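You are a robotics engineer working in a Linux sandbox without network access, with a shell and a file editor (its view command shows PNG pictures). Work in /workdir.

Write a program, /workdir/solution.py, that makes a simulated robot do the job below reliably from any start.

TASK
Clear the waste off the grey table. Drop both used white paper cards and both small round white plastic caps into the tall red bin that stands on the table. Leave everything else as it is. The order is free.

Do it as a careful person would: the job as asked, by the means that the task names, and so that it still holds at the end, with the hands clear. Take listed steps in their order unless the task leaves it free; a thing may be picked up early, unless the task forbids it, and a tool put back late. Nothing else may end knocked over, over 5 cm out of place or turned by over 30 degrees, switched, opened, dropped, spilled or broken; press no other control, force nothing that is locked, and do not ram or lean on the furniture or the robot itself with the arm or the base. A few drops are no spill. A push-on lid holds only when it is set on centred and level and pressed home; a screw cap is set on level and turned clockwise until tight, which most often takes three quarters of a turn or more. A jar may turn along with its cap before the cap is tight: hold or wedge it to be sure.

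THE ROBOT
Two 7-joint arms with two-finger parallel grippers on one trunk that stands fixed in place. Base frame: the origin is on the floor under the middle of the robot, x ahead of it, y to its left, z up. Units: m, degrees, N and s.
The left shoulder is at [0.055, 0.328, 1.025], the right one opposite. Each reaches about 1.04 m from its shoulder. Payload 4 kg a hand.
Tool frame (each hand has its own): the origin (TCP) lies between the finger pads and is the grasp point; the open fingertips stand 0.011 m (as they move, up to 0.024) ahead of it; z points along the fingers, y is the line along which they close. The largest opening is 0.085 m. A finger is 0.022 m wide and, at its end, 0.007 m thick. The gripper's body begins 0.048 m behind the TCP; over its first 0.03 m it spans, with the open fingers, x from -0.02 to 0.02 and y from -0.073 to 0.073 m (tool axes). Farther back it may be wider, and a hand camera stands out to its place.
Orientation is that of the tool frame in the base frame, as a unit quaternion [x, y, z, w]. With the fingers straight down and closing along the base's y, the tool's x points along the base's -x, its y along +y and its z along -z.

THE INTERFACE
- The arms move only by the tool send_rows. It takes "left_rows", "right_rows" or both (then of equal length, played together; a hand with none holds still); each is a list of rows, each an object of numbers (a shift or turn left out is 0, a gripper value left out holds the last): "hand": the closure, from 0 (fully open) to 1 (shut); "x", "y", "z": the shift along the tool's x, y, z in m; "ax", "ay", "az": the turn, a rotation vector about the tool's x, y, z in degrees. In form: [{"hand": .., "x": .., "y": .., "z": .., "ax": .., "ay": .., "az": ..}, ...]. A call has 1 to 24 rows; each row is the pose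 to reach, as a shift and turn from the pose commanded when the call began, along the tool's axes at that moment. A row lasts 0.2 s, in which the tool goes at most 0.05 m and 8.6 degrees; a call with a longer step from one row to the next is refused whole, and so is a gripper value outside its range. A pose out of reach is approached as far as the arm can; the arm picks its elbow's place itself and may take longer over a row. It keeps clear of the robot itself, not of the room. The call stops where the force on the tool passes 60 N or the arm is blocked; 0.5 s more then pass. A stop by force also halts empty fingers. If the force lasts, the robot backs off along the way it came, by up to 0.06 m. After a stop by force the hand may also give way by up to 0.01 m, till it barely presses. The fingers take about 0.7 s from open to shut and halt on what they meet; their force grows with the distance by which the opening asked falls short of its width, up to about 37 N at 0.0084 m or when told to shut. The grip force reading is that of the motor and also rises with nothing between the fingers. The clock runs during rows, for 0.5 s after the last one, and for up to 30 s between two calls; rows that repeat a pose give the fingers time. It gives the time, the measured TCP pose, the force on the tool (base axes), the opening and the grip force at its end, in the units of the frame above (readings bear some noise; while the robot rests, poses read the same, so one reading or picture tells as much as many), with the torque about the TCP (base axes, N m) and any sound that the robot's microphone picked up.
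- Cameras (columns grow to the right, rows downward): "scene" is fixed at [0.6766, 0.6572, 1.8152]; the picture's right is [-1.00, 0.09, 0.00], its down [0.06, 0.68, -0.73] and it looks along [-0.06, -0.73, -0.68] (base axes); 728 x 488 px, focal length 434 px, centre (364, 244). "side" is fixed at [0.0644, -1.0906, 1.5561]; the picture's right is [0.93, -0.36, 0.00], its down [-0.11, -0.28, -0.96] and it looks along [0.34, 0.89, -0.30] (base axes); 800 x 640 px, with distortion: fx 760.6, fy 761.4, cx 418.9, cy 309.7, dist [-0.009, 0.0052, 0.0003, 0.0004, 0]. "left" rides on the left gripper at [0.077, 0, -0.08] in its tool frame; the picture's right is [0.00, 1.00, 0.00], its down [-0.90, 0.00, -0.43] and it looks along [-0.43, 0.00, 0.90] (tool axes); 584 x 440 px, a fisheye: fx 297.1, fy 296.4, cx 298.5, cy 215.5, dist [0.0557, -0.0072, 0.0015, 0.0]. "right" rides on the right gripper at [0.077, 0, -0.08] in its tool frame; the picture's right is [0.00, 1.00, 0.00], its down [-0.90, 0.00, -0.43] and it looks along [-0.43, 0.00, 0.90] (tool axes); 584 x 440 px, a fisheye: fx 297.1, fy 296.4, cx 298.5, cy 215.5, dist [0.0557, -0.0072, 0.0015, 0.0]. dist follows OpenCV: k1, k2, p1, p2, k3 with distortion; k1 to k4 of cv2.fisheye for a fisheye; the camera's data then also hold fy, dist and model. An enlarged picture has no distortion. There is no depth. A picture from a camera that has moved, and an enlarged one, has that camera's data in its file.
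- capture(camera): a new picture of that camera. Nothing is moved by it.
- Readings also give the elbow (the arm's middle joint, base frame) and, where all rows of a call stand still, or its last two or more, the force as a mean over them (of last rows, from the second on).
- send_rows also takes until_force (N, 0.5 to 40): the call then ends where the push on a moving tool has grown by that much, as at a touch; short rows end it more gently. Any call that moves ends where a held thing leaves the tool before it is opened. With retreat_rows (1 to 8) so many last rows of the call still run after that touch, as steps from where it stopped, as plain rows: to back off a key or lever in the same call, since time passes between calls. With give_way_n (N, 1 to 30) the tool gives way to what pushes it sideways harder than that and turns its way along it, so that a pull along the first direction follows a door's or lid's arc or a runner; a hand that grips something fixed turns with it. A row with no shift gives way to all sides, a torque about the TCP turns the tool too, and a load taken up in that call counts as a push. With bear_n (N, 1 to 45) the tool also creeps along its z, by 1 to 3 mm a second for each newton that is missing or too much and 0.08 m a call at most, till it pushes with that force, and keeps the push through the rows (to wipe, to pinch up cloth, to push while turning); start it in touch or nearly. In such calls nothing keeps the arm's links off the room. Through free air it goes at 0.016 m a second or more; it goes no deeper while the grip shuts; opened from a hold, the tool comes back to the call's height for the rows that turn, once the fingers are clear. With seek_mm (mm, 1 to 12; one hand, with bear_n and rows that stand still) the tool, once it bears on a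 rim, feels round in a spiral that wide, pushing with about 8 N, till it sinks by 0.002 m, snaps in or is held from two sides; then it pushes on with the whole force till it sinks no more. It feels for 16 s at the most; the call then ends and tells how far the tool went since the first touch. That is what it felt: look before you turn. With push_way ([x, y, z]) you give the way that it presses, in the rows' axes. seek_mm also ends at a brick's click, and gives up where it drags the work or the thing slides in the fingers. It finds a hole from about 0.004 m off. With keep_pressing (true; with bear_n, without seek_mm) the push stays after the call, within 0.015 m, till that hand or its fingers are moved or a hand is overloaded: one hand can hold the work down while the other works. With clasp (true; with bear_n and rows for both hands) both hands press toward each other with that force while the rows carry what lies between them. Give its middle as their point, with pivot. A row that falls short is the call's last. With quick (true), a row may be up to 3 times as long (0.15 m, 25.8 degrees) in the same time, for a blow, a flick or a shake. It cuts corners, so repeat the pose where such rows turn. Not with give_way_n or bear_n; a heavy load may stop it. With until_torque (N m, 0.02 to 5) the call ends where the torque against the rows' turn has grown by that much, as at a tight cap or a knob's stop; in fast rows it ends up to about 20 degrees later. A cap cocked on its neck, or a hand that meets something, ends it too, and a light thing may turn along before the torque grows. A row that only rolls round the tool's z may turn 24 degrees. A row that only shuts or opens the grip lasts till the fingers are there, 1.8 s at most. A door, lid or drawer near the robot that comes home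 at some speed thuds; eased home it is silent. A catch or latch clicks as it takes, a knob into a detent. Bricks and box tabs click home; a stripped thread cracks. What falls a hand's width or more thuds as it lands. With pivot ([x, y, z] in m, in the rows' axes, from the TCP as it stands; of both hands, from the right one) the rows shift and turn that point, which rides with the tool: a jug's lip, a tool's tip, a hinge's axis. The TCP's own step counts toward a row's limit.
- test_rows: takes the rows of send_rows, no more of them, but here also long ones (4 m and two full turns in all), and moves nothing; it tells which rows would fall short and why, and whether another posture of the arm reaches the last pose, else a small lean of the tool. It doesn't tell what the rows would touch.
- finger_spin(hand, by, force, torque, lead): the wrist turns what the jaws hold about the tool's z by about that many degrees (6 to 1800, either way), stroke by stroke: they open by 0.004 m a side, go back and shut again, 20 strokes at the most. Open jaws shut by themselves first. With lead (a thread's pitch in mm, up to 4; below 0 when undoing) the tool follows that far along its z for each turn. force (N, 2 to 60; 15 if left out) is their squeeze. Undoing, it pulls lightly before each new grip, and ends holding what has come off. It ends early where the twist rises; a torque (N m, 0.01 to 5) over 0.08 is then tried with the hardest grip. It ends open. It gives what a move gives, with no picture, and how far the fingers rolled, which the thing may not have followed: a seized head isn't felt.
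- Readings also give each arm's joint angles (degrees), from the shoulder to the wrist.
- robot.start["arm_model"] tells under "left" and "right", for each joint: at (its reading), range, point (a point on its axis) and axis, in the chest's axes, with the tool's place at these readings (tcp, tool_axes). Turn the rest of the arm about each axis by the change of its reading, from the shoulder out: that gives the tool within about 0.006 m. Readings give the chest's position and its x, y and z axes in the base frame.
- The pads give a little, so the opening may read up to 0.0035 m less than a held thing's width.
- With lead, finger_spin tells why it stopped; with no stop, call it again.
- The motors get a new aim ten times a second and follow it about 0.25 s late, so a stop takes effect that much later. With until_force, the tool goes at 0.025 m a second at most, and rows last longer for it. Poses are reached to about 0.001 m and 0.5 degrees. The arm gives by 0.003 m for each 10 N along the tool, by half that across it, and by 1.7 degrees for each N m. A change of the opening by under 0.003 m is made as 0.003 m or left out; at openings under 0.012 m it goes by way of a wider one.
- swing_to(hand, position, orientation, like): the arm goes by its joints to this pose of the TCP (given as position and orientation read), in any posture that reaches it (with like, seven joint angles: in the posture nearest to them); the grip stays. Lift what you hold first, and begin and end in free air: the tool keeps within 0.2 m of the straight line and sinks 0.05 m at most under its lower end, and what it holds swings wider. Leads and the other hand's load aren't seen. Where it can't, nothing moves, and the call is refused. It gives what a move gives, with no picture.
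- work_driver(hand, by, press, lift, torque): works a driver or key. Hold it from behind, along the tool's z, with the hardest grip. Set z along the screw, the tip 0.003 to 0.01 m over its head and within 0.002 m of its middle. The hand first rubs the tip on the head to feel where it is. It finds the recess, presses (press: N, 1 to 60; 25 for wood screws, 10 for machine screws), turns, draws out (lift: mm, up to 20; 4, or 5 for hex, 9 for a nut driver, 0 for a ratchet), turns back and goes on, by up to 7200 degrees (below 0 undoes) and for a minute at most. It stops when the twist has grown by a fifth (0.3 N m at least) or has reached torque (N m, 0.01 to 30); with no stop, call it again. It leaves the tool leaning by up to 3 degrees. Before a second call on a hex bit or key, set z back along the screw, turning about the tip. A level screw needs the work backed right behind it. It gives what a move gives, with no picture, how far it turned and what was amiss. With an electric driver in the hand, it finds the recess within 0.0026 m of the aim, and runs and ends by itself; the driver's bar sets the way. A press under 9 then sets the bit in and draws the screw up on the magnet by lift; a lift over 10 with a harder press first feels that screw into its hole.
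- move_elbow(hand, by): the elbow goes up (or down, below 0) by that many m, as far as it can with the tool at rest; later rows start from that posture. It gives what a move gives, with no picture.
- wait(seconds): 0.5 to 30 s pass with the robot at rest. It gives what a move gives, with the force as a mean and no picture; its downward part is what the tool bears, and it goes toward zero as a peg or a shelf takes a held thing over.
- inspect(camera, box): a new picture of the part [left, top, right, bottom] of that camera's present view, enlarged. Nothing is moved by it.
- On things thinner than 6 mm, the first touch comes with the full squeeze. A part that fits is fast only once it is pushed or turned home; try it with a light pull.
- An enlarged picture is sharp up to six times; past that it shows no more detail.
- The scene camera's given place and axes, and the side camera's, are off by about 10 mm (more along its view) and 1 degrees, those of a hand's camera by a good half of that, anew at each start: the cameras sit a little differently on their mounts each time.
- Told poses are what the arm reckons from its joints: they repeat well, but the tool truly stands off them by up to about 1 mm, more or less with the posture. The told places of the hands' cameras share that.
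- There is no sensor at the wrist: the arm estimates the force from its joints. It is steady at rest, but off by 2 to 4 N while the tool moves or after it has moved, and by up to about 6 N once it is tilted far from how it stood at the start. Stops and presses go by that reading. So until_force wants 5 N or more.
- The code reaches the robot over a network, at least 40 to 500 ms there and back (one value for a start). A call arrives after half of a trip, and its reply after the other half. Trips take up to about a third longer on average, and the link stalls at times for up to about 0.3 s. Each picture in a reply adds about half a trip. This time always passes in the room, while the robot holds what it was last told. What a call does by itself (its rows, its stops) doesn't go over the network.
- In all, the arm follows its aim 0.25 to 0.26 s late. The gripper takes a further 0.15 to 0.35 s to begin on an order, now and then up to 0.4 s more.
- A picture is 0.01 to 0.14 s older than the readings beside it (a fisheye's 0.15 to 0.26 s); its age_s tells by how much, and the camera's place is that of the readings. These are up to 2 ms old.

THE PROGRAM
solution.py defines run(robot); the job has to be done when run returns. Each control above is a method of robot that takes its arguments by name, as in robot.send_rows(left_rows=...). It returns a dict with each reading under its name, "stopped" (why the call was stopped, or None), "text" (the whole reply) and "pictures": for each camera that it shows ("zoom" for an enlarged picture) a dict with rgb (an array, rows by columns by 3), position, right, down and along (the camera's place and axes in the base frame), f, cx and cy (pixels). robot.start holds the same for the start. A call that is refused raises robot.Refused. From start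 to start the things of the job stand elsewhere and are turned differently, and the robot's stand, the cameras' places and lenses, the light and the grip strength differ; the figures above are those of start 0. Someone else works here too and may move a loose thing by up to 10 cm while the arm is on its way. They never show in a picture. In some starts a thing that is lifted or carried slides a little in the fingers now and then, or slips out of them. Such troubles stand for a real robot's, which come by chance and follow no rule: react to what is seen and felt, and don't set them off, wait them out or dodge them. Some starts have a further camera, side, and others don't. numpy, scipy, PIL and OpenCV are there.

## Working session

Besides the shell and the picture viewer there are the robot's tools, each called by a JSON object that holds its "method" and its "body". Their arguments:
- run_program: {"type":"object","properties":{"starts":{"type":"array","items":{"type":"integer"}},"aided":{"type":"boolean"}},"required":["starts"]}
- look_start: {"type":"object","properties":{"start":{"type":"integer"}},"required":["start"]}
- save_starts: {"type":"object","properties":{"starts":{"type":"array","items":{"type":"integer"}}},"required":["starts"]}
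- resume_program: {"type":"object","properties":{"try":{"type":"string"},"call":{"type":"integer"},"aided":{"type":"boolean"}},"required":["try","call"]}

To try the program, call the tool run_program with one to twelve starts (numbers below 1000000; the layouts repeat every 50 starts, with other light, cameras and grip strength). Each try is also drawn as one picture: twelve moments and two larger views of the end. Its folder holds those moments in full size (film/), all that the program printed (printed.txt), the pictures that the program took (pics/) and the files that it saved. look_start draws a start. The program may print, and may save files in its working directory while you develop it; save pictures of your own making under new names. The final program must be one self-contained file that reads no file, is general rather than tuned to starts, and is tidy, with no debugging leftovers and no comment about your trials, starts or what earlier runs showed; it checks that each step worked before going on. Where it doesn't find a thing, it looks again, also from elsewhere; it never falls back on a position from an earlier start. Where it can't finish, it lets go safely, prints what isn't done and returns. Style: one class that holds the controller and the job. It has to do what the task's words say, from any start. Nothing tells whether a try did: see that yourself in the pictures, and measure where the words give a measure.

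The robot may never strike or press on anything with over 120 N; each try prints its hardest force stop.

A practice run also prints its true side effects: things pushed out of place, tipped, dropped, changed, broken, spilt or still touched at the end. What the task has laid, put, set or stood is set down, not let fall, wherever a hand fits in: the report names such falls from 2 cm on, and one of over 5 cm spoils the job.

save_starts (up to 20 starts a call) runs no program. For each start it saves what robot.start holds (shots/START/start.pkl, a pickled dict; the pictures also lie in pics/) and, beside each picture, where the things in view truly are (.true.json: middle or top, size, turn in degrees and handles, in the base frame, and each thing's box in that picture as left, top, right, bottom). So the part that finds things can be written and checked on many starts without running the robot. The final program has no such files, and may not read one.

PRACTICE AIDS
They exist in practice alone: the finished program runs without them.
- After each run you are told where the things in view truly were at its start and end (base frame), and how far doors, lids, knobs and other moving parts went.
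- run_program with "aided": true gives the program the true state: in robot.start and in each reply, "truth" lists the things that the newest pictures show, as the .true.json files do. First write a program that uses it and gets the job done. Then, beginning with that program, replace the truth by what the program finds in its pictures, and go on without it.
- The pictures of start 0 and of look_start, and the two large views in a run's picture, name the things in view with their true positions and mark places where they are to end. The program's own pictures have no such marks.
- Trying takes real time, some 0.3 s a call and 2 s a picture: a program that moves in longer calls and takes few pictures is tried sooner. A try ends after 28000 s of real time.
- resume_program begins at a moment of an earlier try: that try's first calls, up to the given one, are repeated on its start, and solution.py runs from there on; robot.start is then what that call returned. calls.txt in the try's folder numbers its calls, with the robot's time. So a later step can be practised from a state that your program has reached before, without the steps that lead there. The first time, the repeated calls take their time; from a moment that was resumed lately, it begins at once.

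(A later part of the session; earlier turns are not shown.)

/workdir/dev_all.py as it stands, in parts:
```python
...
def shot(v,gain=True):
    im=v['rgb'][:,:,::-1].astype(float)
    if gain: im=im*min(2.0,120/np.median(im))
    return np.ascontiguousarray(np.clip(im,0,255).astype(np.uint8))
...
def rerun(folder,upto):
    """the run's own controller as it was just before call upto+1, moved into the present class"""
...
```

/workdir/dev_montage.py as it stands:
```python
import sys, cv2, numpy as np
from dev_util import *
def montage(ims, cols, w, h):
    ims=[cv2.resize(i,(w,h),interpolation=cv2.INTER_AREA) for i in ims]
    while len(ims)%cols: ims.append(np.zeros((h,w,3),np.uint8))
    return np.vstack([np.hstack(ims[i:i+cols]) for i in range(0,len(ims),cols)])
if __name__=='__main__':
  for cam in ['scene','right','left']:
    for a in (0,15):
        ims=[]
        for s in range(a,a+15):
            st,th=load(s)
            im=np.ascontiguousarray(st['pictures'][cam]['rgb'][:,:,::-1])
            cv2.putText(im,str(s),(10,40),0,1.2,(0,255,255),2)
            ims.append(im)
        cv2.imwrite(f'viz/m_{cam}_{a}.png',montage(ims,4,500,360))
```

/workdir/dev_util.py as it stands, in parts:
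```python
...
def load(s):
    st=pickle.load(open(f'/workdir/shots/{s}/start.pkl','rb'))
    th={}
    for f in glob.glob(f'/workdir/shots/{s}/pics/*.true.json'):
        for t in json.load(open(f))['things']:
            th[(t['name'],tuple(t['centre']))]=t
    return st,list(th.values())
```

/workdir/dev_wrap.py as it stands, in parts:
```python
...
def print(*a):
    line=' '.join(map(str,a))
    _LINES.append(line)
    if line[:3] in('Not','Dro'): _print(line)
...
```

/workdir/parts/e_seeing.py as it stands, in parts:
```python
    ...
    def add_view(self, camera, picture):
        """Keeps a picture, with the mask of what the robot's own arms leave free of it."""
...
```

```bash
cd /workdir; sed -n 26,100p runs/029_start112/trace.txt | cut -c1-170
```

```text
  [35 swing_to] t=89 p=[0.721, -0.424, 1.199] F=[-1.2, -0.5, -0.2] op=0.0000  
  [36 wait] t=91 p=[0.72, -0.424, 1.2] F=[-1.2, -0.5, -0.1] op=0.0000  
survey call=38 t=91 cpu=12.0  -> None z=0.8432 yaw=-44.88 u0=0.5011 bin=[ 0.5   -0.657] 45.4 tall=[[0.332, -0.827], [0.107, -0.794]] mount=[-0.0024  0.0049 -0.0016  0.000
     things=[('card', [0.271, -0.539], 2.0), ('card', [0.377, -0.451], 2.0), ('cap', [0.268, -0.767], 2.0), ('cap', [0.25, -0.89], 2.0)]
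  [39 swing_to] t=98 p=[0.716, -0.275, 0.948] F=[-0.2, -0.3, -0.6] op=0.0000  
  [40 send_rows] t=99 p=[0.716, -0.275, 0.889] F=[0.2, -0.3, 0.3] op=0.0000  
  [41 send_rows] t=104 p=[0.715, -0.275, 0.864] F=[-0.1, -0.4, 1.4] op=0.0000  stopped in row 17 (right hand): the force on the tool changed by as much as was asked; the
  [42 send_rows] t=106 p=[0.716, -0.275, 0.948] F=[1.0, -0.9, -0.3] op=0.0000  
feel_table call=42 t=106 cpu=2.2  -> None z=0.8394 yaw=-44.99 u0=0.5017 bin=[ 0.5   -0.658] 45.3 tall=[[0.331, -0.828], [0.109, -0.792]] mount=[-0.0027  0.0056  0.0015  0
     things=[('card', [0.271, -0.539], 2.0), ('card', [0.378, -0.451], 2.0), ('cap', [0.268, -0.767], 2.0), ('cap', [0.251, -0.891], 2.0)]
  [44 send_rows] t=111 p=[0.716, -0.275, 0.948] F=[0.9, -1.0, -0.3] op=0.0663  
  [45 swing_to] t=115 p=[0.644, -0.449, 1.45] F=[-3.3, -1.4, 0.8] op=0.0663  
  [46 swing_to] t=118 p=[0.575, -0.585, 1.399] F=[-1.6, -1.4, -0.9] op=0.0663  
  [47 swing_to] t=122 p=[0.468, -0.69, 1.36] F=[-1.6, -0.9, -1.4] op=0.0663  
  [48 swing_to] t=126 p=[0.338, -0.754, 1.33] F=[-1.9, -1.0, -0.7] op=0.0663  
  [49 swing_to] t=129 p=[0.196, -0.772, 1.318] F=[1.0, 0.3, -0.5] op=0.0663  
  [50 swing_to] t=132 p=[0.262, -0.75, 0.954] F=[-2.5, -0.7, 0.6] op=0.0663  
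  [51 wait] t=134 p=[0.262, -0.75, 0.954] F=[-2.5, -0.6, 0.7] op=0.0663  
seen_again call=52 t=134 cpu=0.5 [[0.268, -0.767]] -> True 
  [53 send_rows] t=137 p=[0.265, -0.757, 0.91] F=[0.8, -0.5, 1.2] op=0.0663  
  [54 wait] t=138 p=[0.264, -0.757, 0.91] F=[0.8, -0.5, 1.2] op=0.0663  
seen_again call=55 t=138 cpu=0.4 [[0.268, -0.766]] -> True 
  [56 send_rows] t=142 p=[0.267, -0.763, 0.871] F=[0.0, 0.5, -0.8] op=0.0663  
  [57 send_rows] t=144 p=[0.267, -0.763, 0.871] F=[-0.2, 0.4, -0.3] op=0.0381  
  [58 send_rows] t=146 p=[0.262, -0.749, 0.954] F=[-0.8, 1.4, -1.7] op=0.0381  
take_cap call=58 t=146 cpu=1.7 [[0.268, -0.766]] -> True 
  [59 swing_to] t=150 p=[0.214, -0.713, 1.025] F=[-1.2, -0.9, -1.2] op=0.0381  
  [61 swing_to] t=153 p=[0.162, -0.677, 1.151] F=[0.3, 0.7, -0.3] op=0.0381  
  [63 swing_to] t=156 p=[0.171, -0.664, 1.268] F=[0.3, -1.4, -2.0] op=0.0381  
  [65 swing_to] t=160 p=[0.26, -0.662, 1.339] F=[-1.2, -1.5, -1.0] op=0.0381  
  [66 swing_to] t=164 p=[0.291, -0.646, 1.341] F=[-2.0, -0.9, 0.7] op=0.0381  
  [68 swing_to] t=166 p=[0.332, -0.634, 1.345] F=[-0.8, -3.0, 1.2] op=0.0381  
  [70 swing_to] t=168 p=[0.37, -0.634, 1.346] F=[-0.7, -0.5, 0.2] op=0.0375  
  [72 swing_to] t=171 p=[0.414, -0.642, 1.346] F=[-2.3, -0.5, 0.7] op=0.0375  
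  [74 swing_to] t=173 p=[0.489, -0.655, 1.345] F=[-0.9, -0.5, 0.2] op=0.0375  
  [76 send_rows] t=178 p=[0.488, -0.654, 1.269] F=[-2.0, -0.7, -0.4] op=0.0375  
  [78 send_rows] t=180 p=[0.488, -0.654, 1.269] F=[-2.0, -0.7, -0.3] op=0.0600 thud 
  [79 wait] t=182 p=[0.488, -0.654, 1.269] F=[-2.0, -0.7, -0.3] op=0.0600  
  [80 send_rows] t=184 p=[0.488, -0.654, 1.269] F=[-2.1, -0.7, -0.3] op=0.0000  
  [81 send_rows] t=186 p=[0.488, -0.654, 1.33] F=[-1.7, -1.6, -1.3] op=0.0000  
bin_load call=81 t=186 cpu=5.8  -> True 
  [83 send_rows] t=189 p=[0.488, -0.654, 1.33] F=[-1.6, -1.6, -1.3] op=0.0663  
  [84 swing_to] t=192 p=[0.374, -0.817, 1.386] F=[-2.0, -0.2, 1.4] op=0.0663  
  [85 swing_to] t=195 p=[0.252, -0.899, 0.955] F=[-0.2, -0.6, 1.5] op=0.0663  
  [86 wait] t=197 p=[0.252, -0.9, 0.956] F=[-0.2, -0.6, 1.5] op=0.0663  
seen_again call=87 t=197 cpu=0.5 [[0.25, -0.891]] -> True 
  [88 send_rows] t=200 p=[0.251, -0.897, 0.91] F=[1.0, -0.2, 0.7] op=0.0663  
  [89 wait] t=201 p=[0.251, -0.898, 0.91] F=[0.9, -0.1, 0.7] op=0.0663  
seen_again call=90 t=201 cpu=0.3 [[0.25, -0.891]] -> False 
  [91 send_rows] t=204 p=[0.252, -0.9, 0.956] F=[-1.8, 0.1, -2.3] op=0.0663  
take_cap call=91 t=204 cpu=1.6 [[0.25, -0.891]] -> False 
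  [92 send_rows] t=206 p=[0.252, -0.9, 0.955] F=[-1.7, 0.0, -2.3] op=0.0000  
  [93 swing_to] t=209 p=[0.198, -0.915, 1.184] F=[-1.3, -0.1, -1.5] op=0.0000  
  [94 wait] t=210 p=[0.198, -0.915, 1.183] F=[-1.3, 0.0, -1.4] op=0.0000  
search call=95 t=210 cpu=2.4  -> None [('card', [0.271, -0.539], 2.0), ('card', [0.378, -0.451], 2.0), ('cap', [0.234, -0.825], 1.6)]
  [97 send_rows] t=217 p=[0.198, -0.915, 1.184] F=[-1.3, -0.1, -1.4] op=0.0000  
  [98 swing_to] t=221 p=[0.21, -0.906, 1.068] F=[-0.9, -0.3, -1.2] op=0.0000  
  [99 swing_to] t=226 p=[0.243, -0.835, 0.965] F=[-0.1, 0.1, 0.6] op=0.0000  
  [100 wait] t=227 p=[0.243, -0.835, 0.965] F=[-0.1, 0.0, 0.5] op=0.0000  
seen_again call=101 t=227 cpu=0.5 [[0.235, -0.824]] -> True 
  [102 send_rows] t=230 p=[0.244, -0.838, 0.925] F=[0.1, 1.6, -0.2] op=0.0000  
  [103 wait] t=231 p=[0.244, -0.838, 0.925] F=[0.1, 1.5, -0.3] op=0.0000  
seen_again call=104 t=231 cpu=0.4 [[0.235, -0.824]] -> True 
  [105 send_rows] t=235 p=[0.243, -0.84, 0.885] F=[0.7, -0.7, 0.8] op=0.0000  
  [106 send_rows] t=237 p=[0.243, -0.841, 0.88] F=[-1.1, -0.5, 6.8] op=0.0000  
  [107 send_rows] t=240 p=[0.237, -0.808, 0.88] F=[1.3, -2.1, 7.9] op=0.0000  
  [108 send_rows] t=242 p=[0.231, -0.772, 0.88] F=[-0.1, -2.5, 6.1] op=0.0000  
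  [109 send_rows] t=245 p=[0.224, -0.737, 0.88] F=[-0.2, -1.7, 7.8] op=0.0000  
  [110 send_rows] t=248 p=[0.218, -0.703, 0.88] F=[-1.2, -2.6, 7.8] op=0.0000  
  [111 send_rows] t=250 p=[0.219, -0.696, 0.937] F=[-0.5, -0.2, 1.2] op=0.0000  
  [112 wait] t=251 p=[0.219, -0.696, 0.937] F=[-0.4, -0.3, 0.9] op=0.0000  
seen_again call=113 t=251 cpu=0.4 [[0.206, -0.684]] -> True 
  [114 send_rows] t=256 p=[0.219, -0.696, 0.937] F=[-0.4, -0.3, 0.9] op=0.0660  
  [115 swing_to] t=260 p=[0.206, -0.676, 0.953] F=[1.3, -1.6, 0.5] op=0.0660  
  [116 wait] t=261 p=[0.206, -0.676, 0.953] F=[1.4, -1.6, 0.5] op=0.0660  
```

{"method": "run_program", "body": {"starts": [113,114,115,116,117,118]}}

```text
start 113: the program ran to its end; ended at 397 s after 194 calls; force stops 0; side effects: none; picture: runs/030_start113/film.png
truly, at the start (base frame, m): blanking cap middle [0.284, -0.642, 0.85], turned 87.0 degrees; scrap bin middle [0.651, -0.611, 1.05], turned -141.0 degrees; blanking cap middle [0.478, -0.783, 0.85], turned 53.0 degrees; route card middle [0.46, -0.295, 0.841], turned 50.0 degrees; route card middle [0.38, -0.446, 0.841], turned 39.0 degrees; measuring jug middle [0.156, -0.764, 0.912], turned -25.0 degrees; bottle cap middle [0.368, -0.792, 1.023], turned -135.0 degrees; gear oil bottle middle [0.368, -0.792, 0.934], turned -135.0 degrees; rusty washer middle [0.005, -0.928, 0.845], turned 135.0 degrees; scrap tin middle [-0.014, -0.933, 0.865], turned 135.0 degrees; rusty washer middle [-0.028, -0.919, 0.845], turned 135.0 degrees
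truly, at the end (base frame, m): blanking cap middle [0.718, -0.636, 0.854], turned 165.0 degrees; scrap bin middle [0.651, -0.611, 1.05], turned -141.0 degrees; blanking cap middle [0.692, -0.551, 0.854], turned -103.0 degrees; route card middle [0.624, -0.627, 0.845], turned 131.0 degrees; route card middle [0.662, -0.678, 0.848], turned 125.0 degrees; measuring jug middle [0.156, -0.764, 0.912], turned -25.0 degrees; bottle cap middle [0.368, -0.792, 1.023], turned -135.0 degrees; gear oil bottle middle [0.368, -0.792, 0.934], turned -135.0 degrees; rusty washer middle [0.005, -0.928, 0.845], turned 135.0 degrees; scrap tin middle [-0.014, -0.933, 0.865], turned 135.0 degrees; rusty washer middle [-0.028, -0.919, 0.845], turned 135.0 degrees
search call=193 t=392 cpu=5.7  -> None []
Dropped into the bin: 2 cards and 2 caps.

start 114: the program ran to its end; ended at 450 s after 214 calls; force stops 0; side effects: none; picture: runs/030_start114/film.png
truly, at the start (base frame, m): blanking cap middle [0.485, -0.287, 0.85], turned 161.0 degrees; scrap bin middle [0.703, -0.024, 1.05], turned -92.0 degrees; blanking cap middle [0.66, -0.251, 0.85], turned -6.0 degrees; route card middle [0.49, 0.1, 0.841], turned -90.0 degrees; route card middle [0.49, -0.06, 0.841], turned -86.0 degrees; rubber stamp middle [0.52, 0.27, 0.879], turned -90.0 degrees; measuring jug middle [0.6, -0.43, 0.912], turned 20.0 degrees; bottle cap middle [0.77, -0.3, 1.023], turned -90.0 degrees; ink pad middle [0.67, 0.25, 0.848], turned -180.0 degrees
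truly, at the end (base frame, m): blanking cap middle [0.734, 0.052, 0.864], turned -138.0 degrees; scrap bin middle [0.703, -0.024, 1.05], turned -92.0 degrees; blanking cap middle [0.773, -0.121, 0.864], turned -30.0 degrees; route card middle [0.765, -0.038, 0.848], turned -2.0 degrees; route card middle [0.756, 0.003, 0.845], turned -157.0 degrees
take_cap call=57 t=134 cpu=3.4 [[0.487, -0.288]] -> False 
  [183 swing_to] REFUSED it found no way there; nothing moved
search call=213 t=443 cpu=5.1  -> None []
Dropped into the bin: 2 cards and 2 caps.

start 115: the program ran to its end; ended at 336 s after 189 calls; force stops 0; side effects: none; picture: runs/030_start115/film.png
truly, at the start (base frame, m): blanking cap middle [0.628, -0.23, 0.85], turned -45.0 degrees; scrap bin middle [0.77, -0.034, 1.05], turned -180.0 degrees; blanking cap middle [0.492, -0.303, 0.85], turned -85.0 degrees; route card middle [0.538, 0.082, 0.841], turned 92.0 degrees; route card middle [0.507, -0.174, 0.841], turned -43.0 degrees; measuring jug middle [0.6, -0.43, 0.912], turned 20.0 degrees; rubber stamp middle [0.6, 0.236, 0.879], turned -90.0 degrees; bottle cap middle [0.77, -0.3, 1.023], turned -90.0 degrees
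truly, at the end (base frame, m): blanking cap middle [0.843, -0.056, 0.863], turned 85.0 degrees; scrap bin middle [0.77, -0.034, 1.05], turned -180.0 degrees; blanking cap middle [0.824, -0.135, 0.864], turned 128.0 degrees; route card middle [0.749, -0.034, 0.848], turned 103.0 degrees; route card middle [0.714, 0.005, 0.845], turned -11.0 degrees
  [133 swing_to] REFUSED it found no way there; nothing moved
  [134 swing_to] REFUSED it found no way there; nothing moved
  [135 swing_to] REFUSED it found no way there; nothing moved
search call=187 t=328 cpu=5.5  -> None []
Dropped into the bin: 2 cards and 2 caps.

start 116: the program ran to its end; ended at 401 s after 220 calls; force stops 0; side effects: none; picture: runs/030_start116/film.png
truly, at the start (base frame, m): blanking cap middle [0.435, 0.014, 0.85], turned 78.0 degrees; scrap bin middle [0.794, 0.042, 1.05], turned 6.0 degrees; blanking cap middle [0.709, -0.437, 0.85], turned 151.0 degrees; route card middle [0.485, 0.25, 0.841], turned 116.0 degrees; route card middle [0.545, -0.114, 0.841], turned 66.0 degrees; measuring jug middle [0.55, -0.38, 0.912], turned 20.0 degrees; rubber stamp middle [0.602, 0.32, 0.879], turned -90.0 degrees; bottle cap middle [0.72, -0.25, 1.023], turned -90.0 degrees; gear oil bottle middle [0.72, -0.25, 0.934], turned -90.0 degrees; rusty washer middle [0.53, -0.62, 0.845], turned 180.0 degrees; scrap tin middle [0.55, -0.62, 0.865], turned 180.0 degrees; rusty washer middle [0.56, -0.603, 0.845], turned 180.0 degrees
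truly, at the end (base frame, m): blanking cap middle [0.89, 0.109, 0.854], turned 78.0 degrees; scrap bin middle [0.794, 0.042, 1.05], turned 6.0 degrees; blanking cap middle [0.861, -0.031, 0.864], turned 108.0 degrees; route card middle [0.738, -0.007, 0.845], turned -100.0 degrees; route card middle [0.704, 0.065, 0.847], turned 95.0 degrees
  [80 send_rows] t=155 p=[0.71, -0.436, 0.951] F=[0.7, 1.8, -0.7] op=0.0000  stopped in row 6 (right hand): the held thing left the tool; the commanded pose is now the
bin_load call=81 t=156 cpu=1.1  -> False 
search call=85 t=164 cpu=2.6  -> None [('card', [0.546, -0.113], 2.0), ('card', [0.486, 0.251], 2.0), ('card', [0.683, -0.179], 0.1), ('cap', [0.698, -0.438], 1.0)]
take_cap call=94 t=180 cpu=3.2 [[0.698, -0.439]] -> False 
search call=218 t=393 cpu=5.7  -> None []
Dropped into the bin: 2 cards and 2 caps.

start 117: the program ran to its end; ended at 406 s after 189 calls; force stops 0; side effects: none; picture: runs/030_start117/film.png
truly, at the start (base frame, m): blanking cap middle [0.48, -0.077, 0.85], turned 130.0 degrees; scrap bin middle [0.832, -0.02, 1.05], turned 179.0 degrees; blanking cap middle [0.625, -0.193, 0.85], turned 45.0 degrees; route card middle [0.507, 0.175, 0.841], turned -17.0 degrees; route card middle [0.579, 0.041, 0.841], turned -164.0 degrees; measuring jug middle [0.6, -0.38, 0.912], turned 20.0 degrees; rubber stamp middle [0.6, 0.274, 0.879], turned -90.0 degrees; bottle cap middle [0.77, -0.25, 1.023], turned -90.0 degrees
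truly, at the end (base frame, m): blanking cap middle [0.863, -0.014, 0.854], turned 159.0 degrees; scrap bin middle [0.832, -0.02, 1.05], turned 179.0 degrees; blanking cap middle [0.872, 0.047, 0.864], turned 91.0 degrees; route card middle [0.777, -0.05, 0.845], turned -15.0 degrees; route card middle [0.755, -0.077, 0.848], turned 96.0 degrees
  [174 swing_to] t=368 p=[0.637, 0.002, 1.37] F=[-2.3, 0.8, 1.5] op=0.0000 thud, thud stopped (right hand): the held thing left the tool; the commanded pose is now the measured
search call=187 t=396 cpu=5.3  -> None [('card', [0.845, -0.602], 0.0)]
Dropped into the bin: 2 cards and 2 caps.

start 118: the program ran to its end; ended at 366 s after 191 calls; force stops 0; side effects: none; picture: runs/030_start118/film.png
truly, at the start (base frame, m): blanking cap middle [0.477, -0.254, 0.85], turned 22.0 degrees; scrap bin middle [0.855, -0.003, 1.05], turned -176.0 degrees; blanking cap middle [0.662, -0.298, 0.85], turned -153.0 degrees; route card middle [0.56, 0.125, 0.841], turned 105.0 degrees; route card middle [0.569, -0.105, 0.841], turned -34.0 degrees; measuring jug middle [0.6, -0.43, 0.912], turned 20.0 degrees; rubber stamp middle [0.639, 0.27, 0.879], turned -90.0 degrees; bottle cap middle [0.77, -0.3, 1.023], turned -90.0 degrees
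truly, at the end (base frame, m): blanking cap middle [0.766, 0.084, 0.854], turned -56.0 degrees; scrap bin middle [0.855, -0.003, 1.05], turned -175.0 degrees; blanking cap middle [0.918, 0.051, 0.854], turned 109.0 degrees; route card middle [0.841, -0.06, 0.845], turned 151.0 degrees; route card middle [0.806, 0.002, 0.848], turned -28.0 degrees
search call=189 t=357 cpu=5.5  -> None [('card', [0.873, -0.462], 0.1)]
Dropped into the bin: 2 cards and 2 caps.
```

{"method": "run_program", "body": {"starts": [119,120,121,122,123,124]}}

```text
start 119: the program ran to its end; ended at 377 s after 207 calls; force stops 0; side effects: none; picture: runs/031_start119/film.png
truly, at the start (base frame, m): blanking cap middle [0.566, -0.144, 0.85], turned 2.0 degrees; scrap bin middle [0.636, 0.05, 1.05], turned -180.0 degrees; blanking cap middle [0.422, -0.159, 0.85], turned 132.0 degrees; route card middle [0.436, 0.15, 0.841], turned -90.0 degrees; route card middle [0.436, -0.01, 0.841], turned -86.0 degrees; rubber stamp middle [0.466, 0.32, 0.879], turned -90.0 degrees; measuring jug middle [0.55, -0.38, 0.912], turned 20.0 degrees; bottle cap middle [0.72, -0.25, 1.023], turned -90.0 degrees; ink pad middle [0.616, 0.3, 0.848], turned -180.0 degrees; gear oil bottle middle [0.72, -0.25, 0.934], turned -90.0 degrees; scrap tin middle [0.55, -0.62, 0.865], turned 180.0 degrees; rusty washer middle [0.56, -0.603, 0.845], turned 180.0 degrees
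truly, at the end (base frame, m): blanking cap middle [0.743, 0.087, 0.863], turned 76.0 degrees; scrap bin middle [0.636, 0.05, 1.05], turned 180.0 degrees; blanking cap middle [0.679, 0.136, 0.854], turned 119.0 degrees; route card middle [0.697, 0.031, 0.848], turned -1.0 degrees; route card middle [0.695, 0.017, 0.845], turned 1.0 degrees
  [127 swing_to] REFUSED it found no way there; nothing moved
  [174 swing_to] REFUSED it found no way there; nothing moved
search call=205 t=370 cpu=5.9  -> None [('card', [0.632, 0.255], 0.0)]
Dropped into the bin: 2 cards and 2 caps.

start 120: the program ran to its end; ended at 460 s after 199 calls; force stops 0; side effects: none; picture: runs/031_start120/film.png
truly, at the start (base frame, m): blanking cap middle [0.447, -0.711, 0.85], turned 113.0 degrees; scrap bin middle [0.689, -0.631, 1.05], turned 135.0 degrees; blanking cap middle [0.322, -0.597, 0.85], turned 38.0 degrees; route card middle [0.567, -0.38, 0.841], turned -155.0 degrees; route card middle [0.436, -0.336, 0.841], turned -144.0 degrees; measuring jug middle [0.156, -0.764, 0.912], turned -25.0 degrees; bottle cap middle [0.368, -0.792, 1.023], turned -135.0 degrees; gear oil bottle middle [0.368, -0.792, 0.934], turned -135.0 degrees; rusty washer middle [0.005, -0.928, 0.845], turned 135.0 degrees; scrap tin middle [-0.014, -0.933, 0.865], turned 135.0 degrees; rusty washer middle [-0.028, -0.919, 0.845], turned 135.0 degrees
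truly, at the end (base frame, m): blanking cap middle [0.697, -0.65, 0.854], turned -13.0 degrees; scrap bin middle [0.689, -0.631, 1.05], turned 135.0 degrees; blanking cap middle [0.793, -0.643, 0.854], turned 69.0 degrees; route card middle [0.613, -0.632, 0.848], turned 179.0 degrees; route card middle [0.608, -0.619, 0.845], turned -152.0 degrees; measuring jug middle [0.156, -0.764, 0.912], turned -25.0 degrees; bottle cap middle [0.368, -0.792, 1.023], turned -135.0 degrees; gear oil bottle middle [0.368, -0.792, 0.934], turned -135.0 degrees; rusty washer middle [0.005, -0.928, 0.845], turned 135.0 degrees; scrap tin middle [-0.014, -0.933, 0.865], turned 135.0 degrees; rusty washer middle [-0.028, -0.919, 0.845], turned 135.0 degrees
search call=196 t=450 cpu=6.5  -> None [('card', [0.324, -0.999], 0.1)]
Dropped into the bin: 2 cards and 2 caps.

start 121: the program ran to its end; ended at 373 s after 196 calls; force stops 0; side effects: none; picture: runs/031_start121/film.png
truly, at the start (base frame, m): blanking cap middle [0.276, -0.883, 0.85], turned -57.0 degrees; scrap bin middle [0.6, -0.655, 1.05], turned -136.0 degrees; blanking cap middle [0.236, -0.716, 0.85], turned 28.0 degrees; route card middle [0.494, -0.326, 0.841], turned 104.0 degrees; route card middle [0.27, -0.574, 0.841], turned 9.0 degrees; bottle cap middle [0.332, -0.827, 1.023], turned -135.0 degrees; measuring jug middle [0.12, -0.799, 0.912], turned -25.0 degrees; gear oil bottle middle [0.332, -0.827, 0.934], turned -135.0 degrees
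truly, at the end (base frame, m): blanking cap middle [0.637, -0.777, 0.864], turned -126.0 degrees; scrap bin middle [0.6, -0.655, 1.05], turned -136.0 degrees; blanking cap middle [0.669, -0.721, 0.854], turned 35.0 degrees; route card middle [0.677, -0.657, 0.845], turned 1.0 degrees; route card middle [0.55, -0.628, 0.845], turned 1.0 degrees; measuring jug middle [0.12, -0.799, 0.912], turned -25.0 degrees; bottle cap middle [0.332, -0.827, 1.023], turned -135.0 degrees; gear oil bottle middle [0.332, -0.827, 0.934], turned -135.0 degrees
search call=194 t=366 cpu=5.8  -> None []
Dropped into the bin: 2 cards and 2 caps.

start 122: the program ran to its end; ended at 425 s after 205 calls; force stops 0; side effects: none; picture: runs/031_start122/film.png
truly, at the start (base frame, m): blanking cap middle [0.213, -0.579, 0.85], turned -66.0 degrees; scrap bin middle [0.547, -0.571, 1.05], turned 50.0 degrees; blanking cap middle [0.31, -0.659, 0.85], turned 16.0 degrees; route card middle [0.473, -0.305, 0.841], turned -161.0 degrees; route card middle [0.295, -0.496, 0.841], turned 64.0 degrees; measuring jug middle [0.156, -0.764, 0.912], turned -25.0 degrees; gear oil bottle middle [0.368, -0.792, 0.934], turned -135.0 degrees; rusty washer middle [0.005, -0.928, 0.845], turned 135.0 degrees; scrap tin middle [-0.014, -0.933, 0.865], turned 135.0 degrees; rusty washer middle [-0.028, -0.919, 0.845], turned 135.0 degrees
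truly, at the end (base frame, m): blanking cap middle [0.696, -0.548, 0.864], turned -34.0 degrees; scrap bin middle [0.547, -0.571, 1.05], turned 50.0 degrees; blanking cap middle [0.652, -0.593, 0.854], turned 48.0 degrees; route card middle [0.497, -0.603, 0.845], turned -128.0 degrees; route card middle [0.517, -0.528, 0.847], turned 120.0 degrees; measuring jug middle [0.156, -0.764, 0.912], turned -25.0 degrees
search call=204 t=419 cpu=7.0  -> None []
Dropped into the bin: 2 cards and 2 caps.

start 123: the program ran to its end; ended at 473 s after 197 calls; force stops 0; side effects: none; picture: runs/031_start123/film.png
truly, at the start (base frame, m): blanking cap middle [0.595, -0.081, 0.85], turned 115.0 degrees; scrap bin middle [0.85, 0.069, 1.05], turned 81.0 degrees; blanking cap middle [0.785, -0.191, 0.85], turned 7.0 degrees; route card middle [0.53, 0.221, 0.841], turned -136.0 degrees; route card middle [0.567, 0.054, 0.841], turned 69.0 degrees; measuring jug middle [0.6, -0.43, 0.912], turned 20.0 degrees; rubber stamp middle [0.6, 0.368, 0.879], turned -90.0 degrees; bottle cap middle [0.77, -0.3, 1.023], turned -90.0 degrees
truly, at the end (base frame, m): blanking cap middle [0.939, 0.064, 0.863], turned 12.0 degrees; scrap bin middle [0.85, 0.069, 1.05], turned 81.0 degrees; blanking cap middle [0.834, 0.093, 0.854], turned 77.0 degrees; route card middle [0.798, 0.085, 0.861], turned 174.0 degrees; route card middle [0.898, 0.011, 0.845], turned -177.0 degrees
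take_card call=94 t=210 cpu=1.0 [[0.53, 0.222]] -> None 
take_card call=136 t=317 cpu=0.7 [[0.53, 0.222]] -> None 
search call=195 t=463 cpu=5.5  -> None [('card', [0.783, -0.75], 0.0), ('card', [0.903, -0.495], 0.1)]
Dropped into the bin: 2 cards and 2 caps.

start 124: the program ran to its end; ended at 498 s after 253 calls; force stops 0; side effects: none; picture: runs/031_start124/film.png
truly, at the start (base frame, m): blanking cap middle [0.718, -0.194, 0.85], turned -10.0 degrees; scrap bin middle [0.72, 0.02, 1.05], turned -180.0 degrees; blanking cap middle [0.439, -0.281, 0.85], turned -77.0 degrees; route card middle [0.438, 0.158, 0.841], turned -80.0 degrees; route card middle [0.478, -0.053, 0.841], turned -79.0 degrees; measuring jug middle [0.55, -0.48, 0.912], turned 20.0 degrees; rubber stamp middle [0.55, 0.29, 0.879], turned -90.0 degrees; bottle cap middle [0.72, -0.35, 1.023], turned -90.0 degrees; gear oil bottle middle [0.72, -0.35, 0.934], turned -90.0 degrees; ink pad middle [0.7, 0.27, 0.848], turned -180.0 degrees
truly, at the end (base frame, m): blanking cap middle [0.766, -0.055, 0.854], turned -163.0 degrees; scrap bin middle [0.72, 0.02, 1.05], turned -180.0 degrees; blanking cap middle [0.665, -0.037, 0.864], turned -29.0 degrees; route card middle [0.665, 0.048, 0.845], turned -51.0 degrees; route card middle [0.693, 0.021, 0.848], turned 2.0 degrees
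bin_shift call=16 t=39 cpu=0.3  -> None 
bin_shift call=32 t=73 cpu=0.3  -> None 
  [124 swing_to] REFUSED it found no way there; nothing moved
  [125 swing_to] REFUSED it found no way there; nothing moved
take_card call=134 t=260 cpu=8.1 [[0.424, 0.208]] -> False 
search call=139 t=272 cpu=2.8  -> None [('card', [0.479, -0.053], 2.0), ('card', [0.479, 0.164], 1.0)]
  [160 swing_to] REFUSED it found no way there; nothing moved
bin_shift call=170 t=342 cpu=0.4  -> None 
bin_shift call=172 t=345 cpu=0.4  -> None 
  [177 swing_to] REFUSED it found no way there; nothing moved
search call=252 t=492 cpu=6.0  -> None []
Dropped into the bin: 2 cards and 2 caps.
```

```bash
cd /workdir; cat > dev_j.py <<'E'
from dev_all import *
ims=[]
st,calls=pickle.load(open('runs/031_start124/calls.pkl','rb'))
for k in (16,170):
    T=rerun('runs/031_start124',k-1)
    b=T.bin_view; n=T.add_view('scene',calls[k-1][2]['pictures']['scene'])
    new=cv2.erode(b["free"] & n["free"] & (n["red"] > cv2.dilate(b["red"], None, iterations=2)),None)
    im=shot(n); im[n['free']==0]//=2; im[new>0]=(255,255,0)
    for p in b['outline']: cv2.circle(im,tuple(int(k) for k in p),1,(0,255,0),-1)
    ims.append(im); print(new.sum())
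cv2.imwrite('viz/a.png',np.hstack(ims))
E
python dev_j.py
```

```text
165
121
```

View /workdir/viz/a.png

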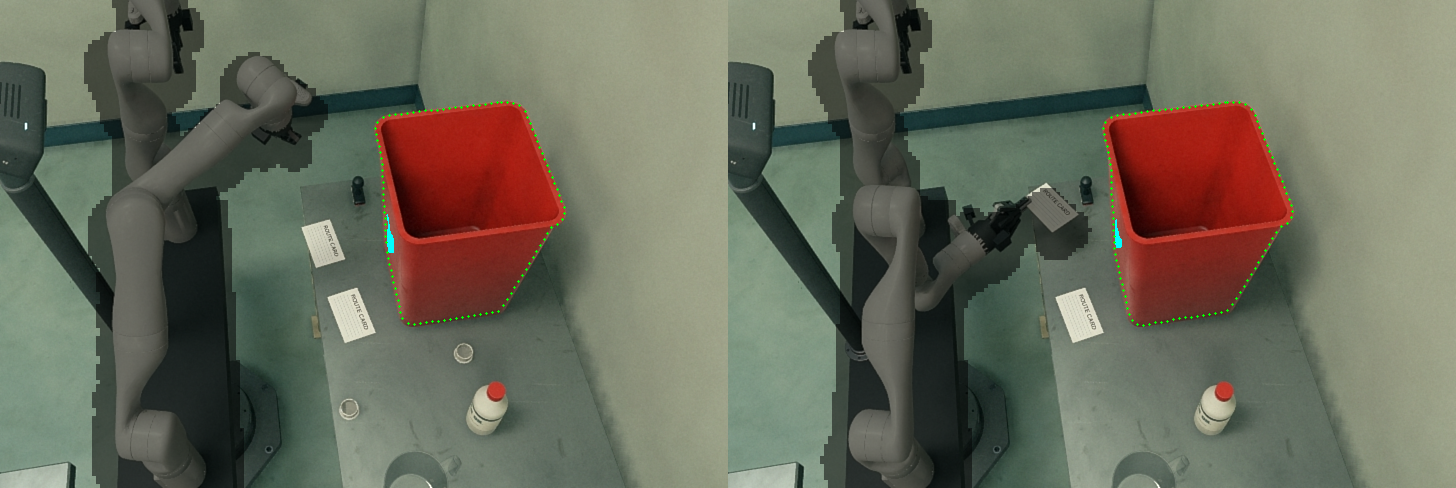

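```bash
cd /workdir && cat parts/a_geometry.py parts/b_kinematics.py
```

```text
"""Clears two paper cards and two plastic caps off a table into the tall red bin on it.

The table is surveyed with the hand cameras and every move is planned against what was seen.
A cap is pinched from above.  A card is drawn part way over the table's edge and then taken by
its faces.  Each thing is looked at again before it is touched, and the table is surveyed until
nothing is left on it.
"""
import cv2
import numpy as np
from scipy import ndimage, optimize
from scipy.spatial import cKDTree
from scipy.spatial.transform import Rotation

UP = np.array([0.0, 0.0, 1.0])

# How many cards there are to clear away, and how many caps.
PIECES = 2
# How often one piece is tried at the most, and how many goes there are in all.
MOST_TRIES, MOST_ROUNDS = 5, 30

# Sizes of the things, in m.
CARD_HALF = np.array([0.0635, 0.038])
CARD_THICKNESS = 0.0015
TABLE_LENGTH, TABLE_DEPTH = 1.2, 0.6
CAP_RADIUS, CAP_RIM, CAP_HEIGHT = 0.022, 0.018, 0.02
BIN_HEIGHT, BIN_HALF_TOP, BIN_HALF_FOOT, BIN_CORNER = 0.42, 0.15, 0.122, 0.025
BOTTLE_RADIUS, BOTTLE_HEIGHT = 0.034, 0.191
JUG_RADIUS, JUG_FOOT, JUG_HEIGHT, JUG_HANDLE = 0.06, 0.048, 0.145, 0.09
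# Outlines of the round things: heights, and the radius at each.
BOTTLE_SHAPE = ((0.0, 0.13, 0.168, BOTTLE_HEIGHT), (BOTTLE_RADIUS, BOTTLE_RADIUS, 0.018, 0.018))
JUG_SHAPE = ((0.0, JUG_HEIGHT), (JUG_FOOT, JUG_RADIUS))

# Grips across a cap, a roomy and a tight one: the opening, and the gap kept to other things.
CAP_GRIPS = ((0.066, 0.015), (0.056, 0.008))
# The gap kept to other things while a cap is drawn out of a tight spot.
SHIFT_GAP = 0.004
# A card is pinched with the fingers this far open, their tips this far outside the table's edge.
PINCH_OPENING, EDGE_GAP = 0.035, 0.007

# Gaps kept while travelling: hand to table, fingers to table, arm to things, arm to robot.
TRAVEL_GAPS = np.array([0.04, 0.035, 0.04, 0.025])
JOINT_WEIGHTS = np.array([1.0, 1.0, 0.8, 0.8, 0.5, 0.5, 0.25])

# The arm as balls: link, centre in the frame of the link's joint (arm stretched upward, y toward
# the robot's outer side), radius.
ARM_BALLS = [
    (0, 0, -0.005, 0.05, 0.05), (0, 0, -0.025, 0.128, 0.052),
    (1, 0, 0.025, 0.0, 0.052), (1, 0, 0.03, 0.06, 0.043), (1, 0, 0.022, 0.12, 0.045), (1, 0, 0.008, 0.18, 0.048),
    (2, 0, 0.0, 0.02, 0.048), (2, 0, 0.012, 0.08, 0.046), (2, 0, 0.02, 0.14, 0.043), (2, 0, 0.02, 0.21, 0.052),
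    (3, 0, -0.025, 0.0, 0.052), (3, 0, -0.03, 0.06, 0.041), (3, 0, -0.022, 0.12, 0.039), (3, 0, -0.008, 0.18, 0.04),
    (4, 0, 0.0, 0.02, 0.04), (4, 0, 0.018, 0.06, 0.04), (4, 0, 0.028, 0.106, 0.042),
    (5, 0, -0.028, 0.0, 0.042), (5, 0, -0.018, 0.045, 0.04), (5, 0, 0.0, 0.085, 0.04),
]
# The hand without its fingers, in the tool frame: centre, radius.
HAND_BALLS = [
    (0, 0, -0.185, 0.041), (0, 0, -0.148, 0.041), (0, 0, -0.112, 0.041), (0, -0.014, -0.078, 0.028),
    (0, 0.014, -0.078, 0.028),
    (-0.04, 0, -0.135, 0.021), (-0.04, 0, -0.105, 0.021), (0.058, 0, -0.105, 0.016), (0.083, 0, -0.092, 0.021),
    (0.062, -0.03, -0.147, 0.022), (0.062, 0, -0.147, 0.024), (0.062, 0.03, -0.147, 0.022),
]


def unit(v):
    v = np.asarray(v, float)
    return v / np.linalg.norm(v, axis=-1, keepdims=True)


def wrap(angle, period=2 * np.pi):
    return (angle + period / 2) % period - period / 2


def heading(angle):
    """Level unit vectors for angles about the vertical."""
    angle = np.asarray(angle, float)
    return np.stack([np.cos(angle), np.sin(angle), np.zeros_like(angle)], -1)


def turn_about(axis, angle):
    """Rotation matrices about a coordinate axis (0, 1 or 2), for an array of angles."""
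    angle = np.asarray(angle, float)
    i, j = (axis + 1) % 3, (axis + 2) % 3
    m = np.zeros(angle.shape + (3, 3))
    m[..., axis, axis] = 1
    m[..., i, i] = m[..., j, j] = np.cos(angle)
    m[..., j, i] = np.sin(angle)
    m[..., i, j] = -m[..., j, i]
    return m


def tool_frame(z, x):
    """Tool axes, as columns, with the fingers along z and the camera's side as near x as can be."""
    z, x = np.broadcast_arrays(unit(z), np.asarray(x, float))
    y = unit(np.cross(z, x))
    return np.stack([np.cross(y, z), y, z], -1)


def filled_in(positions, frames, step):
    """Tool paths (path, pose) with poses put in between, so that the hand goes at most a step from one to the next."""
    marks = np.stack([positions, positions + 0.1 * frames[..., 0], positions - 0.1 * frames[..., 2]])
    counts = (np.linalg.norm(np.diff(marks, axis=2), axis=-1).max((0, 1), initial=0) // step).astype(int) + 1
    places = np.concatenate([i + np.arange(n) / n for i, n in enumerate(counts)] + [[len(counts)]])
    blend = np.maximum(1 - np.abs(places[:, None] - np.arange(len(counts) + 1)), 0)
    return blend @ positions, tool_frame(blend @ frames[..., 2], blend @ frames[..., 0])


def product(*lists):
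    """All combinations of the lists' values, one flat array for each list."""
    return [g.ravel() for g in np.meshgrid(*lists, indexing="ij")]


def joint_distance(a, b):
    return np.linalg.norm((a - b) * JOINT_WEIGHTS, axis=-1)


def finger_reach(opening):
    """How far the fingertips stand ahead of the TCP."""
    return 0.0246 - 0.0133 * (opening / 0.085) ** 3


def finger_balls(opening):
    tip, half = finger_reach(opening), opening / 2
    knuckle = 0.045 + 0.012 * opening / 0.085
    balls = []
    for side in (-1, 1):
        for x in (-0.006, 0.006):
            balls += [(x, side * (half + 0.0035), tip - back, 0.0055) for back in (0.0055, 0.016)]
        balls += [(0, side * (half + 0.007), tip - 0.03, 0.013), (0, side * (half + 0.014), tip - 0.048, 0.018),
                  (0, side * (half + 0.014 + knuckle) / 2, -0.052, 0.02), (0, side * knuckle, -0.078, 0.02)]
    return balls


def box_distance(points, low, high):
    d = np.maximum(np.asarray(low) - points, points - np.asarray(high))
    return np.linalg.norm(np.maximum(d, 0), axis=-1) + np.minimum(d.max(-1), 0)


def segment_distance(points, a, b):
    a, b = np.asarray(a, float), np.asarray(b, float)
    share = np.clip((points - a) @ (b - a) / max((b - a) @ (b - a), 1e-12), 0, 1)
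    return np.linalg.norm(points - a - share[..., None] * (b - a), axis=-1)


def unblocked(directions, centres, radii):
    """Which sight lines from the origin miss all the balls, other than those right at the origin."""
    span = np.linalg.norm(centres, axis=1)
    apart = span > 0.05
    return (directions @ unit(centres[apart]).T < np.sqrt(np.maximum(1 - (radii / span)[apart] ** 2, 0))).all(-1)


def card_border(long_count, short_count):
    """Points along a card's four sides, in its own frame, and the sides' outward directions."""
    points, normals = [], []
    for axis, count in ((1, long_count), (0, short_count)):
        for sign in (1, -1):
            normal = sign * np.eye(3)[axis]
            for share in (np.arange(count) + 0.5) / count * 1.8 - 0.9:
                points.append(normal * CARD_HALF[axis] + np.eye(3)[1 - axis] * share * CARD_HALF[1 - axis])
                normals.append(normal)
    return np.array(points), np.array(normals)


def project(picture, points):
    """Pixels (column, row) of base-frame points, and whether they fall inside the picture."""
    d = np.asarray(points, float) - picture["position"]
    x, y, z = d @ picture["right"], d @ picture["down"], d @ picture["along"]
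    k = picture.get("dist")
    if picture.get("model") == "fisheye":
        r = np.maximum(np.hypot(x, y), 1e-9)
        t = np.arctan2(r, z)
        t2 = t * t
        scale = t * (1 + t2 * (k[0] + t2 * (k[1] + t2 * (k[2] + t2 * k[3])))) / r
        x, y, ahead = x * scale, y * scale, t < 1.02
    else:
        ahead = z > 0.02
        x, y = x / np.maximum(z, 0.02), y / np.maximum(z, 0.02)
        if k is not None:
            r2 = np.minimum(x * x + y * y, 2.0)
            scale = 1 + r2 * (k[0] + r2 * (k[1] + r2 * k[4]))
            x, y = (x * scale + 2 * k[2] * x * y + k[3] * (r2 + 2 * x * x),
                    y * scale + 2 * k[3] * x * y + k[2] * (r2 + 2 * y * y))
    u, v = picture["cx"] + picture["f"] * x, picture["cy"] + picture.get("fy", picture["f"]) * y
    rows, columns = picture["rgb"].shape[:2]
    return np.stack([u, v], -1), ahead & (u >= 1) & (u <= columns - 2) & (v >= 1) & (v <= rows - 2)


def rays(picture, pixels):
    """Unit directions in the base frame through pixels (column, row)."""
    pixels = np.asarray(pixels, float)
    x = (pixels[..., 0] - picture["cx"]) / picture["f"]
    y = (pixels[..., 1] - picture["cy"]) / picture.get("fy", picture["f"])
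    k, z = picture.get("dist"), np.ones_like(x)
    if picture.get("model") == "fisheye":
        r = np.maximum(np.hypot(x, y), 1e-9)
        t = r
        for _ in range(6):
            t2 = t * t
            t = r / (1 + t2 * (k[0] + t2 * (k[1] + t2 * (k[2] + t2 * k[3]))))
        x, y, z = x * np.sin(t) / r, y * np.sin(t) / r, np.cos(t)
    elif k is not None:
        r2 = x * x + y * y
        scale = 1 + r2 * (k[0] + r2 * (k[1] + r2 * k[4]))
        x, y = x / scale, y / scale
    return unit(x[..., None] * picture["right"] + y[..., None] * picture["down"] + z[..., None] * picture["along"])


def on_level(picture, pixels, height):
    """Where the rays through pixels meet the level plane at that height."""
    d = rays(picture, pixels)
    return picture["position"] + d * ((height - picture["position"][2]) / np.minimum(d[..., 2], -1e-3))[..., None]


def sample(image, pixels):
    """Bilinear samples of an image at an array of pixels (column, row)."""
    flat = np.asarray(pixels, np.float32).reshape(-1, 2)
    padded = np.pad(flat, ((0, 512 - len(flat) % 512), (0, 0))).reshape(-1, 512, 2)
    values = cv2.remap(image, padded, None, cv2.INTER_LINEAR, borderMode=cv2.BORDER_REPLICATE)
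    return values.reshape((-1,) + image.shape[2:])[:len(flat)].reshape(np.shape(pixels)[:-1] + image.shape[2:])


class TableClearer:
    """The controller and the job."""

    def __init__(self, robot):
        self.robot = robot
        self.reading = dict(robot.start)
        self.random = np.random.default_rng(0)
        self.views = []
        self.mounts = {"left": np.zeros(6), "right": np.zeros(6)}
        self.aim_doubt = {"left": 0.015, "right": 0.015}
        self.height_doubt = 0.03
        self.surveyed = self.felt = False
        self.bin = self.bin_view = self.table = None
        self.tall_things, self.fixed_points, self.low_things = [], np.zeros((0, 3)), None
        self.things = []
        self.loads = {"left": [], "right": []}
        self.way_back = None
        self.hand = "right"
        self.binned = {"cap": 0, "card": 0}
        self.arms = {hand: self.arm_model(hand) for hand in ("left", "right")}

    # ------------------------------------------------------------------ kinematics

    def arm_model(self, hand):
        """The arm's chain with all joints at zero, when it stands stretched upward."""
        told = self.robot.start["arm_model"][hand]
        points, axes = np.array(told["point"] + [told["tcp"]]), unit(told["axis"])
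        tool = np.array(told["tool_axes"]).T
        for i, angle in enumerate(np.radians(told["at"])):
            back = Rotation.from_rotvec(-angle * axes[i]).as_matrix()
            points[i + 1:] = (points[i + 1:] - points[i]) @ back.T + points[i]
            axes[i + 1:], tool = axes[i + 1:] @ back.T, back @ tool
        points += self.robot.start["chest position"]
        balls = np.array(ARM_BALLS)
        balls[:, 2] *= np.sign(points[0, 1])
        return {"points": points, "steps": np.diff(points, axis=0), "signs": np.sign(axes.sum(1)),
                "tool": Rotation.from_matrix(tool).as_matrix(), "range": np.radians(told["range"]), "balls": balls}

    def chain(self, hand, q):
        """Axes and origins of the seven joints' frames and of the tool, for rows of joint angles."""
        arm = self.arms[hand]
        q = np.atleast_2d(q) * arm["signs"]
        axes, origins = np.empty((len(q), 8, 3, 3)), np.empty((len(q), 8, 3))
        frame, origins[:, 0] = np.eye(3), arm["points"][0]
        for i in range(7):
            axes[:, i] = frame = frame @ turn_about(1 if i % 2 else 2, q[:, i])
            origins[:, i + 1] = origins[:, i] + frame @ arm["steps"][i]
        axes[:, 7] = frame @ arm["tool"]
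        return axes, origins

    def converge(self, hand, q, position, frame=None, rounds=4):
        """The least change of the joint angles that brings the tool to the poses, and whether it got there."""
        arm, q = self.arms[hand], np.array(np.atleast_2d(q))
        size = 3 if frame is None else 6
        for done in range(rounds + 1):
            axes, origins = self.chain(hand, q)
            error = position - origins[:, 7]
            if frame is not None:
                error = np.concatenate([error, 0.5 * np.cross(axes[:, 7], frame, axis=-2).sum(-1)], 1)
            if done == rounds:
                break
            spin = np.stack([axes[:, i, :, 1 if i % 2 else 2] for i in range(7)], 1) * arm["signs"][:, None]
            jacobian = np.concatenate([np.cross(spin, origins[:, 7:] - origins[:, :7]), spin], 2)[..., :size]
            normal = jacobian.transpose(0, 2, 1) @ jacobian + 1e-5 * np.eye(size)
            q += np.clip((jacobian @ np.linalg.solve(normal, error[..., None]))[..., 0], -0.3, 0.3)
        return q, np.abs(error).max(1) < 1e-3

    def limit_room(self, hand, q):
        limits = self.arms[hand]["range"]
        return np.minimum(q - limits[:, 0], limits[:, 1] - q).min(-1)

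    def postures(self, hand, positions, frames, swivels=16):
        """Joint angles that reach the poses, for elbow places all round, and the pose that each one reaches."""
        arm = self.arms[hand]
        positions, frames = np.broadcast_arrays(np.reshape(positions, (-1, 3, 1)), np.reshape(frames, (-1, 3, 3)))
        positions, heights = positions[..., 0], arm["points"][:, 2]
        upper, fore = heights[3] - heights[1], heights[5] - heights[3]
        span = positions - (heights[7] - heights[5]) * frames[:, :, 2] - [*arm["points"][0, :2], heights[1]]
        bend = ((span ** 2).sum(1) - upper ** 2 - fore ** 2) / (2 * upper * fore)
        index, swivel, shoulder_way, wrist_way = product(
            np.flatnonzero((bend > -0.8) & (bend < 0.95)), np.arange(swivels) * 2 * np.pi / swivels, (1, -1), (1, -1))
        span, elbow = span[index], np.arccos(bend[index])
        lean = np.arctan2(fore * np.sin(elbow), upper + fore * np.cos(elbow))
        upper_axes = (turn_about(2, np.arctan2(span[:, 1], span[:, 0]))
                      @ turn_about(1, np.arctan2(np.hypot(span[:, 0], span[:, 1]), span[:, 2]))
                      @ turn_about(2, swivel) @ turn_about(1, -lean))
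        wrist = (upper_axes @ turn_about(1, elbow)).transpose(0, 2, 1) @ frames[index] @ arm["tool"].T

        def three_angles(m, way):
            return [np.arctan2(way * m[:, 1, 2], way * m[:, 0, 2]), way * np.arccos(np.clip(m[:, 2, 2], -1, 1)),
                    np.arctan2(way * m[:, 2, 1], -way * m[:, 2, 0])]

        q = np.stack(three_angles(upper_axes, shoulder_way) + [elbow] + three_angles(wrist, wrist_way), 1)
        q *= arm["signs"]
        keep = self.limit_room(hand, q) > 0.04
        q, index = q[keep], index[keep]
        q, there = self.converge(hand, q, positions[index], frames[index], 3)
        keep = there & (self.limit_room(hand, q) > 0.07)
        return q[keep], index[keep]

    def balls(self, hand, q, opening):
        """Centres of the balls that stand for the arm, for rows of joint angles, and their radii and links."""
        axes, origins = self.chain(hand, q)
        on_tool = np.array(HAND_BALLS + finger_balls(opening) + self.loads[hand])
        balls = np.vstack([self.arms[hand]["balls"], np.column_stack([np.full(len(on_tool), 7), on_tool])])
        links = balls[:, 0].astype(int)
        centres = np.concatenate([origins[:, [i]] + balls[links == i, 1:4] @ axes[:, i].transpose(0, 2, 1)
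                                  for i in np.unique(links)], 1)
        return centres, balls[:, 4], links

    def joints(self, hand):
        return np.radians(self.reading[hand + "_joint angles"])

    def pose(self, hand):
        return (np.array(self.reading[hand + "_position"]),
                Rotation.from_quat(self.reading[hand + "_orientation"]).as_matrix())
```

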